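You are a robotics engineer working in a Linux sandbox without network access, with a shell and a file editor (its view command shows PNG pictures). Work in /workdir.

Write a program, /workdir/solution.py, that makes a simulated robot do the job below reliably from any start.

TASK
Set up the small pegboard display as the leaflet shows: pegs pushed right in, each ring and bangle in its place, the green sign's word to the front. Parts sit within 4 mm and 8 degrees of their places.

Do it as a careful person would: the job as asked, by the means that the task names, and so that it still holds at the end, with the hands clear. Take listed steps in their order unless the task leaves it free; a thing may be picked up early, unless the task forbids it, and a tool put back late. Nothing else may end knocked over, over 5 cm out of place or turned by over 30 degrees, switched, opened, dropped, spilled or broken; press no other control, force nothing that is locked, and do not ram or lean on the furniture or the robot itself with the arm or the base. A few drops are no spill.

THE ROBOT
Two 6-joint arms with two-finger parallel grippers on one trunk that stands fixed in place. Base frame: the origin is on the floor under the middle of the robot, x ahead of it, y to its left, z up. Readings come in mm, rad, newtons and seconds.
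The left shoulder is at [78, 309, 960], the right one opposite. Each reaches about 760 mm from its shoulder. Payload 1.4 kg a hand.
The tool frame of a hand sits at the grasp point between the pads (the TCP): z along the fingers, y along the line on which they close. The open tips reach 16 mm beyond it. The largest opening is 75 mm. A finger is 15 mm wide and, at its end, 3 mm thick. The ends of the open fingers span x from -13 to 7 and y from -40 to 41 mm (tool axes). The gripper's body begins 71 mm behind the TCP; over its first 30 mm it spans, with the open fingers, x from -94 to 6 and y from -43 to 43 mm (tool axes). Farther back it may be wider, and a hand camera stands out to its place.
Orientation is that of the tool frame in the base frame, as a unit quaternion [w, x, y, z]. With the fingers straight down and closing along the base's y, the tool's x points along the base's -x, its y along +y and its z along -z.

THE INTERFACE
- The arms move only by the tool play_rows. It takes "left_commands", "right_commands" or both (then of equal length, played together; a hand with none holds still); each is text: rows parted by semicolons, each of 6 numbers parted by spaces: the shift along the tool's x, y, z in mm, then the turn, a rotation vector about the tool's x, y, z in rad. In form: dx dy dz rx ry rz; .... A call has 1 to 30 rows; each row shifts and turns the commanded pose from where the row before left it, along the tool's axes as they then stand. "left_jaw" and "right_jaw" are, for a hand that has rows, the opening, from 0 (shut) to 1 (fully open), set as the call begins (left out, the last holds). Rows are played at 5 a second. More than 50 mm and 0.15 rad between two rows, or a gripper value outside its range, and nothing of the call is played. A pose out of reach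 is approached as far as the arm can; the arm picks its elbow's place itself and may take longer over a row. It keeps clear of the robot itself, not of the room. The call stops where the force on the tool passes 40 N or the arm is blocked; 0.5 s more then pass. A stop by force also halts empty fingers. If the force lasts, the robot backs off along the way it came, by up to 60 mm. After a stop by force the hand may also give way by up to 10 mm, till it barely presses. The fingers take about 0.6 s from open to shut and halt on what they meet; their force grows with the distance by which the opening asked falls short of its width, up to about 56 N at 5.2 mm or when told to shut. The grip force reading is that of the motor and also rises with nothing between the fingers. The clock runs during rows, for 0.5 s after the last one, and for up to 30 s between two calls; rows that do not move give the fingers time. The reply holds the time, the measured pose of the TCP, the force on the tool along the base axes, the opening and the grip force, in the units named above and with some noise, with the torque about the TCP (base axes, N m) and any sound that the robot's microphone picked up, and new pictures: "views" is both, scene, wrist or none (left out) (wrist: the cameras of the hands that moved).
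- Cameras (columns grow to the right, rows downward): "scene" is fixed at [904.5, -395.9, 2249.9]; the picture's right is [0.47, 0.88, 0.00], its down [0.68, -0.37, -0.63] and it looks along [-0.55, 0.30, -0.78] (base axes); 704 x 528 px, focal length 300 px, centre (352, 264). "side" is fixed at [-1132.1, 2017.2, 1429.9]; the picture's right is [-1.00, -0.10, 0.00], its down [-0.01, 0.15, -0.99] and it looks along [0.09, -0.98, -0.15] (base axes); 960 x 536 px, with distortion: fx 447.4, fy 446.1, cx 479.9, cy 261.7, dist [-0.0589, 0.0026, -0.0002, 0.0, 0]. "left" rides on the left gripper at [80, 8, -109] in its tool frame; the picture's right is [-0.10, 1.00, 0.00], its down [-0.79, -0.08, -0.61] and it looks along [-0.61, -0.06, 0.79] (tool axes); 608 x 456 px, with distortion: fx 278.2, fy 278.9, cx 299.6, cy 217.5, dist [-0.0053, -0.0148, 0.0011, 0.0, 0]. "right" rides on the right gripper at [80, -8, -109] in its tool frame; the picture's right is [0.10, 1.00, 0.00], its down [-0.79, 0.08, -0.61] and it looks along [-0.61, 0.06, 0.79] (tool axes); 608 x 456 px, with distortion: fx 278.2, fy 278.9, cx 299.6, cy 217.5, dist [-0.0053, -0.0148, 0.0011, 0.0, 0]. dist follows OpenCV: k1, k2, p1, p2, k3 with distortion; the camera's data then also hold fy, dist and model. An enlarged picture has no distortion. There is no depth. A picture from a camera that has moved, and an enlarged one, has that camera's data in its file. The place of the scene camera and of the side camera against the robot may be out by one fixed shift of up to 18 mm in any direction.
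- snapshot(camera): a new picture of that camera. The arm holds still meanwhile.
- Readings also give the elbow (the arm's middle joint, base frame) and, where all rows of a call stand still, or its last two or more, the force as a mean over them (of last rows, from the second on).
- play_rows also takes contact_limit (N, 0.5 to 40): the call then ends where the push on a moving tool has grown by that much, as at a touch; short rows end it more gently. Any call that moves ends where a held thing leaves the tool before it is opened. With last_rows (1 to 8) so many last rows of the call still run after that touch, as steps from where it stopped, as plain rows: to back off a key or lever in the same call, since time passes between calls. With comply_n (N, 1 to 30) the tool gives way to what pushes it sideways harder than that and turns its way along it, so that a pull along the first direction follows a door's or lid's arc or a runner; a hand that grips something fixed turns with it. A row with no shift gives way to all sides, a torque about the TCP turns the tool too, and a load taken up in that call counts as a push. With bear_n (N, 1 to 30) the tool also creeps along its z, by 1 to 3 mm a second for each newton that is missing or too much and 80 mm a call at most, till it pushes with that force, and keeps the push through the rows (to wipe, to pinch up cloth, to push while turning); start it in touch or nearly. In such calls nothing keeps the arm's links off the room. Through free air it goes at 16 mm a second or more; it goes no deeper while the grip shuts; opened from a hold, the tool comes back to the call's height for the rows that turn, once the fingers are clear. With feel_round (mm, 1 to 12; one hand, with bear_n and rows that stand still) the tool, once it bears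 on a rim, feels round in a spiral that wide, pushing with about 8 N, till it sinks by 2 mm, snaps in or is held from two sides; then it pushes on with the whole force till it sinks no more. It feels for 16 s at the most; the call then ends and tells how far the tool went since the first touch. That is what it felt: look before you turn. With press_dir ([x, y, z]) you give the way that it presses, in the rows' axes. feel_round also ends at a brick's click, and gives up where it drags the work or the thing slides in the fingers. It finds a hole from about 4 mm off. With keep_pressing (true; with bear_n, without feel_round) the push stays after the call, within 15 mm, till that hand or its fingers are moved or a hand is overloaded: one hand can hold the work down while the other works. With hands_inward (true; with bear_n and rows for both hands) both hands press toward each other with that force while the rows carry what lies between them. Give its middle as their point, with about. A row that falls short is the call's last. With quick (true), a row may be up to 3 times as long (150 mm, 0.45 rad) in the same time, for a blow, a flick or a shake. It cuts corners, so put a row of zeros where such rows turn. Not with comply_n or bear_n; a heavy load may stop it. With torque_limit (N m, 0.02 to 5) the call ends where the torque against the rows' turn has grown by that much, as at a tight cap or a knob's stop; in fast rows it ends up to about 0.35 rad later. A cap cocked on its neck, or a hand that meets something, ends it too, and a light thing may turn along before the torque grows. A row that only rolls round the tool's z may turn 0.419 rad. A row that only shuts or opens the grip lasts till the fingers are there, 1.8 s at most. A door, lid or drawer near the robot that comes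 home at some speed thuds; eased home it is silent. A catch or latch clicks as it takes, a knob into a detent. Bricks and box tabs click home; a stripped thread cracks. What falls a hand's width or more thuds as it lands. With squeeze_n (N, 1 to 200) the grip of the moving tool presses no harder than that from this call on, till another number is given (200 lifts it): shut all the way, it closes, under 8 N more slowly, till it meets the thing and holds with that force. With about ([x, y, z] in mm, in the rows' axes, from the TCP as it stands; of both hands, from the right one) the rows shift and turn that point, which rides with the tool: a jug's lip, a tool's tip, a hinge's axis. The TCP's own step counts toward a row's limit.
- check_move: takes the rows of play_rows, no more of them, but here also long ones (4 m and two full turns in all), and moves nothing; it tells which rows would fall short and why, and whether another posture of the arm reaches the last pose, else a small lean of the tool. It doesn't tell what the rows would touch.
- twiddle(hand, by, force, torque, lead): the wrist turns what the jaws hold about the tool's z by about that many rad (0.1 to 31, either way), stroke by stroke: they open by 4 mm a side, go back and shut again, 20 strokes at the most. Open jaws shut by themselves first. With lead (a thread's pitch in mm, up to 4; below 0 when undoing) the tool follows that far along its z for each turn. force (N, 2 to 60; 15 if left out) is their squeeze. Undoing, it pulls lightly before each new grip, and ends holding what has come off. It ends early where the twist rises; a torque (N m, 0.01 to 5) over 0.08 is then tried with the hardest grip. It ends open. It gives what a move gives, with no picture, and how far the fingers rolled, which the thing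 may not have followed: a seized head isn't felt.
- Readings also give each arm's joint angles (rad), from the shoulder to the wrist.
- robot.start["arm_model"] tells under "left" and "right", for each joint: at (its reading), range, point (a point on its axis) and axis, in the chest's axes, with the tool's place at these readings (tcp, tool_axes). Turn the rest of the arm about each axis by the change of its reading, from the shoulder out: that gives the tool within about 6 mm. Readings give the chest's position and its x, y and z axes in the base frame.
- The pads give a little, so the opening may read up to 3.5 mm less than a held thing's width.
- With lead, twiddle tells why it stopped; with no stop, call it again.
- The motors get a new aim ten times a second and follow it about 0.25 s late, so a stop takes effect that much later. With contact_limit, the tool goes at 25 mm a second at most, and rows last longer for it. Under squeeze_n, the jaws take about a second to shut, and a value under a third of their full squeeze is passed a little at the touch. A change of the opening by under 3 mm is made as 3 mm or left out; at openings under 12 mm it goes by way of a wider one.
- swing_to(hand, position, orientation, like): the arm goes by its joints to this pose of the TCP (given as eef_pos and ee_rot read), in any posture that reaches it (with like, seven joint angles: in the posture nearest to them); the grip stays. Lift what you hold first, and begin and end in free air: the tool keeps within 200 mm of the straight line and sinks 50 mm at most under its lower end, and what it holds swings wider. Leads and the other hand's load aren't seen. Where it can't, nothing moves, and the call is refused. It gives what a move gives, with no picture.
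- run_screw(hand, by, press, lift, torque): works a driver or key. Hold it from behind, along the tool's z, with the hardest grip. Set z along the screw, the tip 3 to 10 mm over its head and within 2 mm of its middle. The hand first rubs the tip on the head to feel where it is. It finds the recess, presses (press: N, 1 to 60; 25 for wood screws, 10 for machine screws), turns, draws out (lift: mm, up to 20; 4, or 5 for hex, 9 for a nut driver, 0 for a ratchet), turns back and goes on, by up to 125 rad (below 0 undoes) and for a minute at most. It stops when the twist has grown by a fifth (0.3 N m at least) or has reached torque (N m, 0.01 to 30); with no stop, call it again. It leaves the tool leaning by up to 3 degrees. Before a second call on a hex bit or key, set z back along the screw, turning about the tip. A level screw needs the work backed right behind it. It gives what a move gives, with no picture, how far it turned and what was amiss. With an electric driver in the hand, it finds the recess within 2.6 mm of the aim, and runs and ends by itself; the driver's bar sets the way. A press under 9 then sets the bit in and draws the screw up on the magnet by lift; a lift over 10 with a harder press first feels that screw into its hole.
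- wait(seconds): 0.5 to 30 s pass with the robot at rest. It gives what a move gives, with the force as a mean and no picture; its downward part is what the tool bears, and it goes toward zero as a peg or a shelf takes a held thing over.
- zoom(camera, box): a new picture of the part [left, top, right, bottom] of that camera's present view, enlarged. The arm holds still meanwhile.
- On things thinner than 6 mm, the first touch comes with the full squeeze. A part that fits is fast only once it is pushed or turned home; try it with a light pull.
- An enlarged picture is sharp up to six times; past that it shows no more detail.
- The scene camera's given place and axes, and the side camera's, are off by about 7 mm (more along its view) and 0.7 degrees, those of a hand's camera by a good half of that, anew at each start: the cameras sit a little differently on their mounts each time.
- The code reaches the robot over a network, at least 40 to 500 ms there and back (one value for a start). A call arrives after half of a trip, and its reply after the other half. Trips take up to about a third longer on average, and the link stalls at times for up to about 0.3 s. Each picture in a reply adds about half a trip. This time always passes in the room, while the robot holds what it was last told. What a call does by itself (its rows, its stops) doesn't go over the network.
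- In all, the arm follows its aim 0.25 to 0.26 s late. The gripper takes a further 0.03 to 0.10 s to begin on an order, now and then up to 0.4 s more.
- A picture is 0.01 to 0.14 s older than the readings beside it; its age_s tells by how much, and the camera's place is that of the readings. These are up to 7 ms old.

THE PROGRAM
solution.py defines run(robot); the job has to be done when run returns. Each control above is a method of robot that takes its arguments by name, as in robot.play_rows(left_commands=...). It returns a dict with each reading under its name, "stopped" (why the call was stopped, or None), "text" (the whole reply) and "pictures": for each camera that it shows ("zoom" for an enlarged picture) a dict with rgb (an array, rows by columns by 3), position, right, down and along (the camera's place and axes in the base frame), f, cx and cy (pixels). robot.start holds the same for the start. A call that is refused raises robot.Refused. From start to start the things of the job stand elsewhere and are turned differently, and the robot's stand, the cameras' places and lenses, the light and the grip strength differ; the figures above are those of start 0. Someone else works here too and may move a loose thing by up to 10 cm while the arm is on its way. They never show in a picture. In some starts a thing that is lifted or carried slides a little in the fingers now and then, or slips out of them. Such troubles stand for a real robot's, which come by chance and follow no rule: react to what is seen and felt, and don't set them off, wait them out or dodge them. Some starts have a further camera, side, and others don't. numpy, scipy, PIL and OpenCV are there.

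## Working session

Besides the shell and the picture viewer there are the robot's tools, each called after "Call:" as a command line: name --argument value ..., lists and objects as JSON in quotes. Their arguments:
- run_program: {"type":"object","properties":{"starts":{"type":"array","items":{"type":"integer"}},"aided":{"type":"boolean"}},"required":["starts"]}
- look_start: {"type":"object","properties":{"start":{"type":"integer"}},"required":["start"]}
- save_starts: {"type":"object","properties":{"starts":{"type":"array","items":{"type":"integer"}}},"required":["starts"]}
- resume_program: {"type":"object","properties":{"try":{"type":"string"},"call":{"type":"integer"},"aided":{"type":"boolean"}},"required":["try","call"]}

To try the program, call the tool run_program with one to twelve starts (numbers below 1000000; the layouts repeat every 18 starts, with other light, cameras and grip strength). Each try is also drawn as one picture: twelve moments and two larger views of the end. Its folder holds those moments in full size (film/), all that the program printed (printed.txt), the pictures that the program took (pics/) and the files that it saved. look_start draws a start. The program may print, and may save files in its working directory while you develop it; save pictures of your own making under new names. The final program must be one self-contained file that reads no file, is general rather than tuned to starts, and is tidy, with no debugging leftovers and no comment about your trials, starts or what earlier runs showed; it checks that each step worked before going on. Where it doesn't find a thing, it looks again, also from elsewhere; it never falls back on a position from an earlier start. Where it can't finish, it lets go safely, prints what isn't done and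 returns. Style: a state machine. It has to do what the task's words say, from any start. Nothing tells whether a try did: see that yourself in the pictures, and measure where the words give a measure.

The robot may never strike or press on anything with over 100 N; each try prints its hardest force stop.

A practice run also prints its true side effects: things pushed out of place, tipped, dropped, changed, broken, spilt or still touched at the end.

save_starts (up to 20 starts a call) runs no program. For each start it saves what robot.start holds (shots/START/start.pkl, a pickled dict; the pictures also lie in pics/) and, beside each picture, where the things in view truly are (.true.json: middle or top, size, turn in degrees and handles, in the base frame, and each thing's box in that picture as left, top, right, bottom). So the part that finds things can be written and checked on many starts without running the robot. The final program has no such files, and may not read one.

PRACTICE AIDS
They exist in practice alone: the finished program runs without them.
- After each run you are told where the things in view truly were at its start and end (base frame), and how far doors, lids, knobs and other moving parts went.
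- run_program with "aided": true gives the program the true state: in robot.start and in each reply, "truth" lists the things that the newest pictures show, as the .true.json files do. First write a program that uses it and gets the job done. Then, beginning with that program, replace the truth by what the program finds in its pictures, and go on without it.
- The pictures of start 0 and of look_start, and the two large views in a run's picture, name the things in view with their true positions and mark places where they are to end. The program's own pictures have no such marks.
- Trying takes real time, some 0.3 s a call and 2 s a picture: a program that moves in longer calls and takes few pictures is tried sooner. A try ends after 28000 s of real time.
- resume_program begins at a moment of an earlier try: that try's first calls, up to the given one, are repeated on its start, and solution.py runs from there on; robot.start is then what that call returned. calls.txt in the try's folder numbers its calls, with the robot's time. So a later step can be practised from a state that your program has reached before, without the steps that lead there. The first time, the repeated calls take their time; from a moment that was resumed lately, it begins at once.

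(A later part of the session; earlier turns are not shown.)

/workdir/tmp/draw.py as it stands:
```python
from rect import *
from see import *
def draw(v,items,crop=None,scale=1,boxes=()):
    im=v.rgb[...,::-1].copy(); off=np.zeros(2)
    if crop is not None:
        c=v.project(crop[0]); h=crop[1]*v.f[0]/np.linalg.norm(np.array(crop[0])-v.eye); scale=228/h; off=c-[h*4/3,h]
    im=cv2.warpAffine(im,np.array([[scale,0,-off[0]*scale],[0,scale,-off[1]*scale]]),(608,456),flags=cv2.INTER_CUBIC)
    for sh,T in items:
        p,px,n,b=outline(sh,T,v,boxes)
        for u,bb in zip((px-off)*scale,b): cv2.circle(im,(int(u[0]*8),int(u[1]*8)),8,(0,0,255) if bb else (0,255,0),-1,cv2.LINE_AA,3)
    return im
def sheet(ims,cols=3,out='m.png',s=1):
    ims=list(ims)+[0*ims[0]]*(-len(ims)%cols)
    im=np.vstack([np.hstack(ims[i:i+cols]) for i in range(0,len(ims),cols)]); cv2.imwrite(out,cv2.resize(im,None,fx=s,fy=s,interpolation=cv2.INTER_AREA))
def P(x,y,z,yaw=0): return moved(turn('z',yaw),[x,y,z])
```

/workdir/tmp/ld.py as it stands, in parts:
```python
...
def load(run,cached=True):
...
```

Call:
run_program --starts '[20,25,34,35]' --aided true

```text
start 20: the program ran to its end; ended at 118 s after 51 calls; force stops 0; side effects: none; picture: runs/032_start20/film.png
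truly, at the start (base frame, mm): display foot middle [519.0, -43.0, 757.0], turned -78.0 degrees; small pegboard middle [476.0, 272.0, 865.0], turned -2.0 degrees; display peg middle [269.0, 58.0, 759.0], turned -101.0 degrees; display peg middle [262.0, 21.0, 759.0], turned -101.0 degrees; display peg middle [255.0, -15.0, 759.0], turned -101.0 degrees; display peg middle [248.0, -50.0, 759.0], turned -101.0 degrees; display peg middle [241.0, -85.0, 759.0], turned -101.0 degrees; display peg middle [234.0, -121.0, 759.0], turned -101.0 degrees; ring shelf middle [277.0, 146.0, 748.0], turned -19.0 degrees; ring cone middle [363.0, -117.0, 764.0], turned -91.0 degrees; wide band ring middle [471.0, -266.0, 744.0], turned -105.0 degrees; ring cone middle [576.0, -241.0, 764.0], turned -102.0 degrees; wide band ring middle [458.0, -340.0, 744.0], turned -72.0 degrees; resin bangle middle [379.0, -351.0, 748.0], turned -90.0 degrees; resin bangle middle [254.0, -224.0, 748.0], turned 81.0 degrees; resin bangle middle [241.0, -340.0, 748.0], turned -100.0 degrees
truly, at the end (base frame, mm): display foot middle [519.0, -43.0, 757.0], turned -78.0 degrees; small pegboard middle [476.0, 272.0, 865.0], turned -2.0 degrees; display peg middle [269.0, 58.0, 759.0], turned -101.0 degrees; display peg middle [262.0, 21.0, 759.0], turned -101.0 degrees; display peg middle [255.0, -15.0, 759.0], turned -101.0 degrees; display peg middle [248.0, -50.0, 759.0], turned -101.0 degrees; display peg middle [241.0, -85.0, 759.0], turned -101.0 degrees; display peg middle [234.0, -121.0, 759.0], turned -101.0 degrees; ring shelf middle [277.0, 146.0, 748.0], turned -19.0 degrees; ring cone middle [363.0, -117.0, 764.0], turned -91.0 degrees; wide band ring middle [471.0, -266.0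, 744.0], turned -105.0 degrees; ring cone middle [576.0, -241.0, 764.0], turned -102.0 degrees; wide band ring middle [458.0, -340.0, 744.0], turned -72.0 degrees; resin bangle middle [379.0, -351.0, 748.0], turned -90.0 degrees; resin bangle middle [254.0, -224.0, 748.0], turned 81.0 degrees; resin bangle middle [241.0, -340.0, 748.0], turned -100.0 degrees

start 25: the program ran to its end; ended at 136 s after 51 calls; force stops 0; side effects: none; picture: runs/032_start25/film.png
truly, at the start (base frame, mm): display foot middle [430.0, -25.0, 757.0], turned -90.0 degrees; small pegboard middle [458.0, 286.0, 865.0], turned 4.0 degrees; display peg middle [246.0, 86.0, 759.0], turned -93.0 degrees; display peg middle [244.0, 48.0, 759.0], turned -93.0 degrees; display peg middle [242.0, 12.0, 759.0], turned -93.0 degrees; display peg middle [240.0, -24.0, 759.0], turned -93.0 degrees; display peg middle [238.0, -60.0, 759.0], turned -93.0 degrees; display peg middle [236.0, -96.0, 759.0], turned -93.0 degrees; ring shelf middle [282.0, 156.0, 748.0], turned 180.0 degrees; ring cone middle [555.0, -271.0, 764.0], turned -88.0 degrees; wide band ring middle [396.0, -254.0, 744.0], turned -59.0 degrees; ring cone middle [527.0, 10.0, 764.0], turned 108.0 degrees; wide band ring middle [428.0, -355.0, 744.0], turned -54.0 degrees; resin bangle middle [309.0, -327.0, 748.0], turned -89.0 degrees; resin bangle middle [193.0, -197.0, 748.0], turned -100.0 degrees; resin bangle middle [183.0, -313.0, 748.0], turned -89.0 degrees
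truly, at the end (base frame, mm): display foot middle [430.0, -25.0, 757.0], turned -90.0 degrees; small pegboard middle [458.0, 286.0, 865.0], turned 4.0 degrees; display peg middle [246.0, 86.0, 759.0], turned -93.0 degrees; display peg middle [244.0, 48.0, 759.0], turned -93.0 degrees; display peg middle [242.0, 12.0, 759.0], turned -93.0 degrees; display peg middle [240.0, -24.0, 759.0], turned -93.0 degrees; display peg middle [238.0, -60.0, 759.0], turned -93.0 degrees; display peg middle [236.0, -96.0, 759.0], turned -93.0 degrees; ring shelf middle [282.0, 156.0, 748.0], turned 180.0 degrees; ring cone middle [555.0, -271.0, 764.0], turned -88.0 degrees; wide band ring middle [396.0, -254.0, 744.0], turned -59.0 degrees; ring cone middle [527.0, 10.0, 764.0], turned 108.0 degrees; wide band ring middle [428.0, -355.0, 744.0], turned -54.0 degrees; resin bangle middle [309.0, -327.0, 748.0], turned -89.0 degrees; resin bangle middle [193.0, -197.0, 748.0], turned -100.0 degrees; resin bangle middle [183.0, -313.0, 748.0], turned -89.0 degrees

start 34: the program ran to its end; ended at 117 s after 51 calls; force stops 0; side effects: none; picture: runs/032_start34/film.png
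truly, at the start (base frame, mm): display foot middle [652.0, 99.0, 757.0], turned -95.0 degrees; small pegboard middle [476.0, 404.0, 865.0], turned -8.0 degrees; display peg middle [431.0, 205.0, 759.0], turned -116.0 degrees; display peg middle [414.0, 171.0, 759.0], turned -116.0 degrees; display peg middle [398.0, 138.0, 759.0], turned -116.0 degrees; display peg middle [382.0, 106.0, 759.0], turned -116.0 degrees; display peg middle [366.0, 74.0, 759.0], turned -116.0 degrees; display peg middle [350.0, 42.0, 759.0], turned -116.0 degrees; ring shelf middle [455.0, 299.0, 748.0], turned 2.0 degrees; ring cone middle [538.0, 141.0, 764.0], turned 85.0 degrees; wide band ring middle [591.0, -129.0, 744.0], turned -6.0 degrees; ring cone middle [679.0, -101.0, 764.0], turned -72.0 degrees; wide band ring middle [617.0, -209.0, 744.0], turned -73.0 degrees; resin bangle middle [462.0, -171.0, 748.0], turned -90.0 degrees; resin bangle middle [356.0, -77.0, 748.0], turned -70.0 degrees; resin bangle middle [368.0, -195.0, 748.0], turned -97.0 degrees
truly, at the end (base frame, mm): display foot middle [652.0, 99.0, 757.0], turned -95.0 degrees; small pegboard middle [476.0, 404.0, 865.0], turned -8.0 degrees; display peg middle [431.0, 205.0, 759.0], turned -116.0 degrees; display peg middle [414.0, 171.0, 759.0], turned -116.0 degrees; display peg middle [398.0, 138.0, 759.0], turned -116.0 degrees; display peg middle [382.0, 106.0, 759.0], turned -116.0 degrees; display peg middle [366.0, 74.0, 759.0], turned -116.0 degrees; display peg middle [350.0, 42.0, 759.0], turned -116.0 degrees; ring shelf middle [455.0, 299.0, 748.0], turned 2.0 degrees; ring cone middle [538.0, 141.0, 764.0], turned 85.0 degrees; wide band ring middle [591.0, -129.0, 744.0], turned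 -6.0 degrees; ring cone middle [679.0, -101.0, 764.0], turned -72.0 degrees; wide band ring middle [617.0, -209.0, 744.0], turned -73.0 degrees; resin bangle middle [462.0, -171.0, 748.0], turned -90.0 degrees; resin bangle middle [356.0, -77.0, 748.0], turned -70.0 degrees; resin bangle middle [368.0, -195.0, 748.0], turned -97.0 degrees

start 35: the program ran to its end; ended at 132 s after 51 calls; force stops 0; side effects: none; picture: runs/032_start35/film.png
truly, at the start (base frame, mm): display foot middle [674.0, -109.0, 757.0], turned -72.0 degrees; small pegboard middle [643.0, 222.0, 865.0], turned -9.0 degrees; display peg middle [445.0, -5.0, 759.0], turned -105.0 degrees; display peg middle [436.0, -42.0, 759.0], turned -105.0 degrees; display peg middle [427.0, -77.0, 759.0], turned -105.0 degrees; display peg middle [418.0, -112.0, 759.0], turned -105.0 degrees; display peg middle [408.0, -147.0, 759.0], turned -105.0 degrees; display peg middle [399.0, -182.0, 759.0], turned -105.0 degrees; ring shelf middle [424.0, 141.0, 748.0], turned 9.0 degrees; ring cone middle [513.0, -134.0, 764.0], turned -80.0 degrees; wide band ring middle [654.0, -309.0, 744.0], turned -120.0 degrees; ring cone middle [744.0, -327.0, 764.0], turned 175.0 degrees; wide band ring middle [699.0, -384.0, 744.0], turned -150.0 degrees; resin bangle middle [522.0, -394.0, 748.0], turned -97.0 degrees; resin bangle middle [411.0, -272.0, 748.0], turned -71.0 degrees; resin bangle middle [402.0, -394.0, 748.0], turned -87.0 degrees
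truly, at the end (base frame, mm): display foot middle [674.0, -109.0, 757.0], turned -72.0 degrees; small pegboard middle [643.0, 222.0, 865.0], turned -9.0 degrees; display peg middle [445.0, -5.0, 759.0], turned -105.0 degrees; display peg middle [436.0, -42.0, 759.0], turned -105.0 degrees; display peg middle [427.0, -77.0, 759.0], turned -105.0 degrees; display peg middle [418.0, -112.0, 759.0], turned -105.0 degrees; display peg middle [408.0, -147.0, 759.0], turned -105.0 degrees; display peg middle [399.0, -182.0, 759.0], turned -105.0 degrees; ring shelf middle [424.0, 141.0, 748.0], turned 9.0 degrees; ring cone middle [513.0, -134.0, 764.0], turned -80.0 degrees; wide band ring middle [654.0, -309.0, 744.0], turned -120.0 degrees; ring cone middle [744.0, -327.0, 764.0], turned 175.0 degrees; wide band ring middle [699.0, -384.0, 744.0], turned -150.0 degrees; resin bangle middle [522.0, -394.0, 748.0], turned -97.0 degrees; resin bangle middle [411.0, -272.0, 748.0], turned -71.0 degrees; resin bangle middle [402.0, -394.0, 748.0], turned -87.0 degrees
```

```bash
cd /workdir/tmp; (for s in 20 25; do python ld.py ../runs/032_start$s; done > c3.txt &  for s in 34 35; do python ld.py ../runs/032_start$s; done > c4.txt; wait); grep -h runs c3.txt c4.txt; mkdir -p ../sv; cd ../sv; for r in 011_start0 031_start19 032_start20 012_start21 031_start22 031_start23 031_start24 032_start25 014_start8 031_start27 011_start10 022_start11 031_start30 031_start31 031_start32 031_start33 032_start34 032_start35; do n=${r#*start}; ln -sfn ../runs/$r $((n%18)); done; cd ../tmp; python - <<'E'
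from ld import *
from draw import sheet
ims=[]
for s in range(18):
    D=pickle.load(open(f'../sv/{s}/survey.pkl','rb')); im=np.ascontiguousarray(D['V'][3 if s%2 else 15]['pic']['rgb'][...,2::-1]); cv2.putText(im,str(s),(5,30),0,1,(0,255,255),2); ims.append(im)
sheet(ims,5,'m.png',.6)
E
```

```text
../runs/032_start20 23 530 [360  67 166 183 119 279 236 164  91 147 167 138 220 199 239 284 130 221 271 197 184  57 264 210]
../runs/032_start25 19 732 [355  95 169 173 216 284 281 161 168 205 156 139 252 268 358 359 166 229 315 192 313 112 463 376]
../runs/032_start34 23 657 [255 138 139 229 142 181 259 180  51 123  44  83 367 309 205 207 365 284 229 265 185 102 391 249]
../runs/032_start35 19 564 [327 102 147 223 113 177 325 246 143 141  96 158 130  96 242 238 150 312 274 247 225 103 424 220]
```

View /workdir/tmp/m.png

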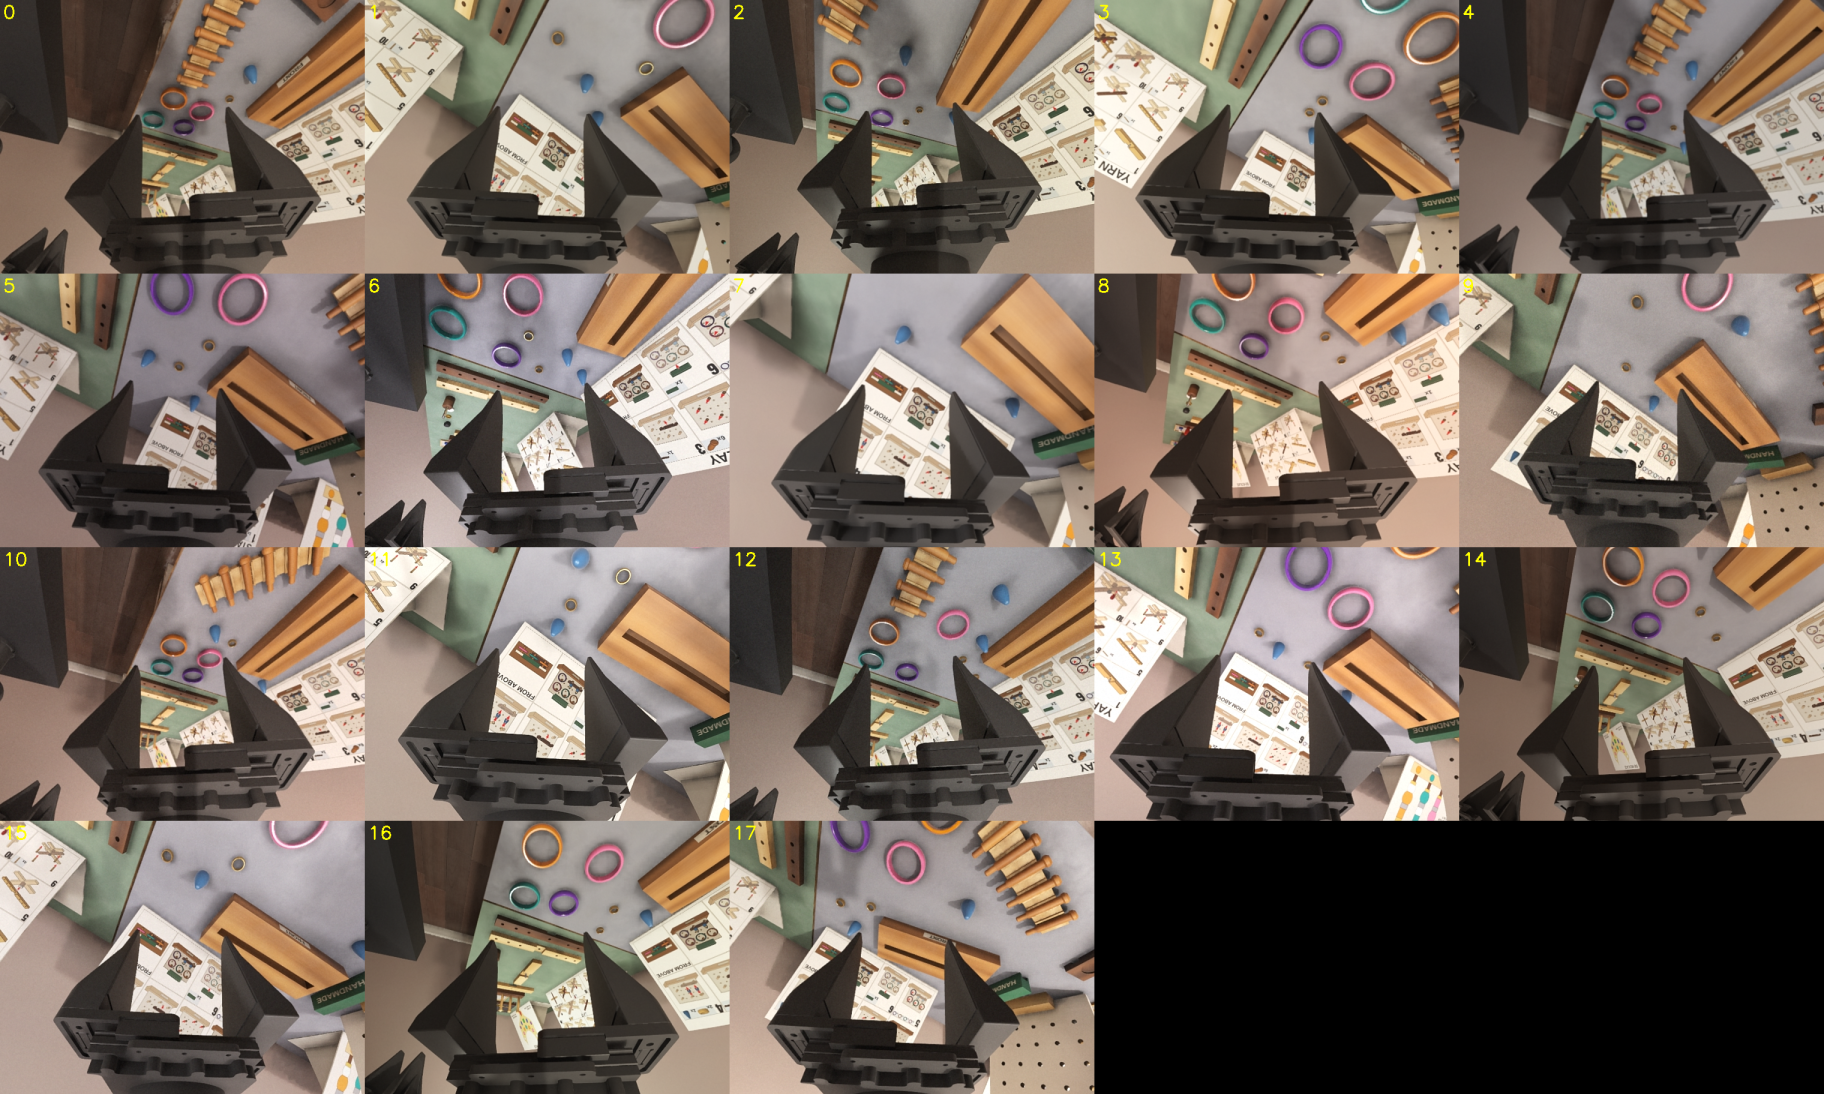

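```bash
cd /workdir; ls; ls dev tmp; wc -l dev/*.py
```

```text
dev
pics
runs
shots
solution.py
start0
sv
tmp
dev:
__pycache__
base.py
cal.py
core.py
rec.py
see.py
tmplook.py
tmpsurvey.py
tmpx.py

tmp:
__pycache__
c1.txt
c2.txt
c3.txt
c4.txt
cal1.py
cal2.py
design.py
diag1.py
diag2.py
diag3.py
diag4.py
diag5.py
diag_free.pkl
diag_tracks.pkl
draw.py
exp_board.py
exp_insert.py
f.py
fk.py
fr.py
kp.py
kp2.py
ld.py
list.py
m.png
m2.png
mont.py
o_011_start0.png
o_011_start10.png
o_014_start8.png
o_022_start11.png
ortho.py
reach1.py
rect.py
slab.py
t1.py
t2.py
t3.py
  142 dev/base.py
  216 dev/cal.py
  490 dev/core.py
   25 dev/rec.py
  209 dev/see.py
   39 dev/tmplook.py
   17 dev/tmpsurvey.py
   38 dev/tmpx.py
 1176 total
```

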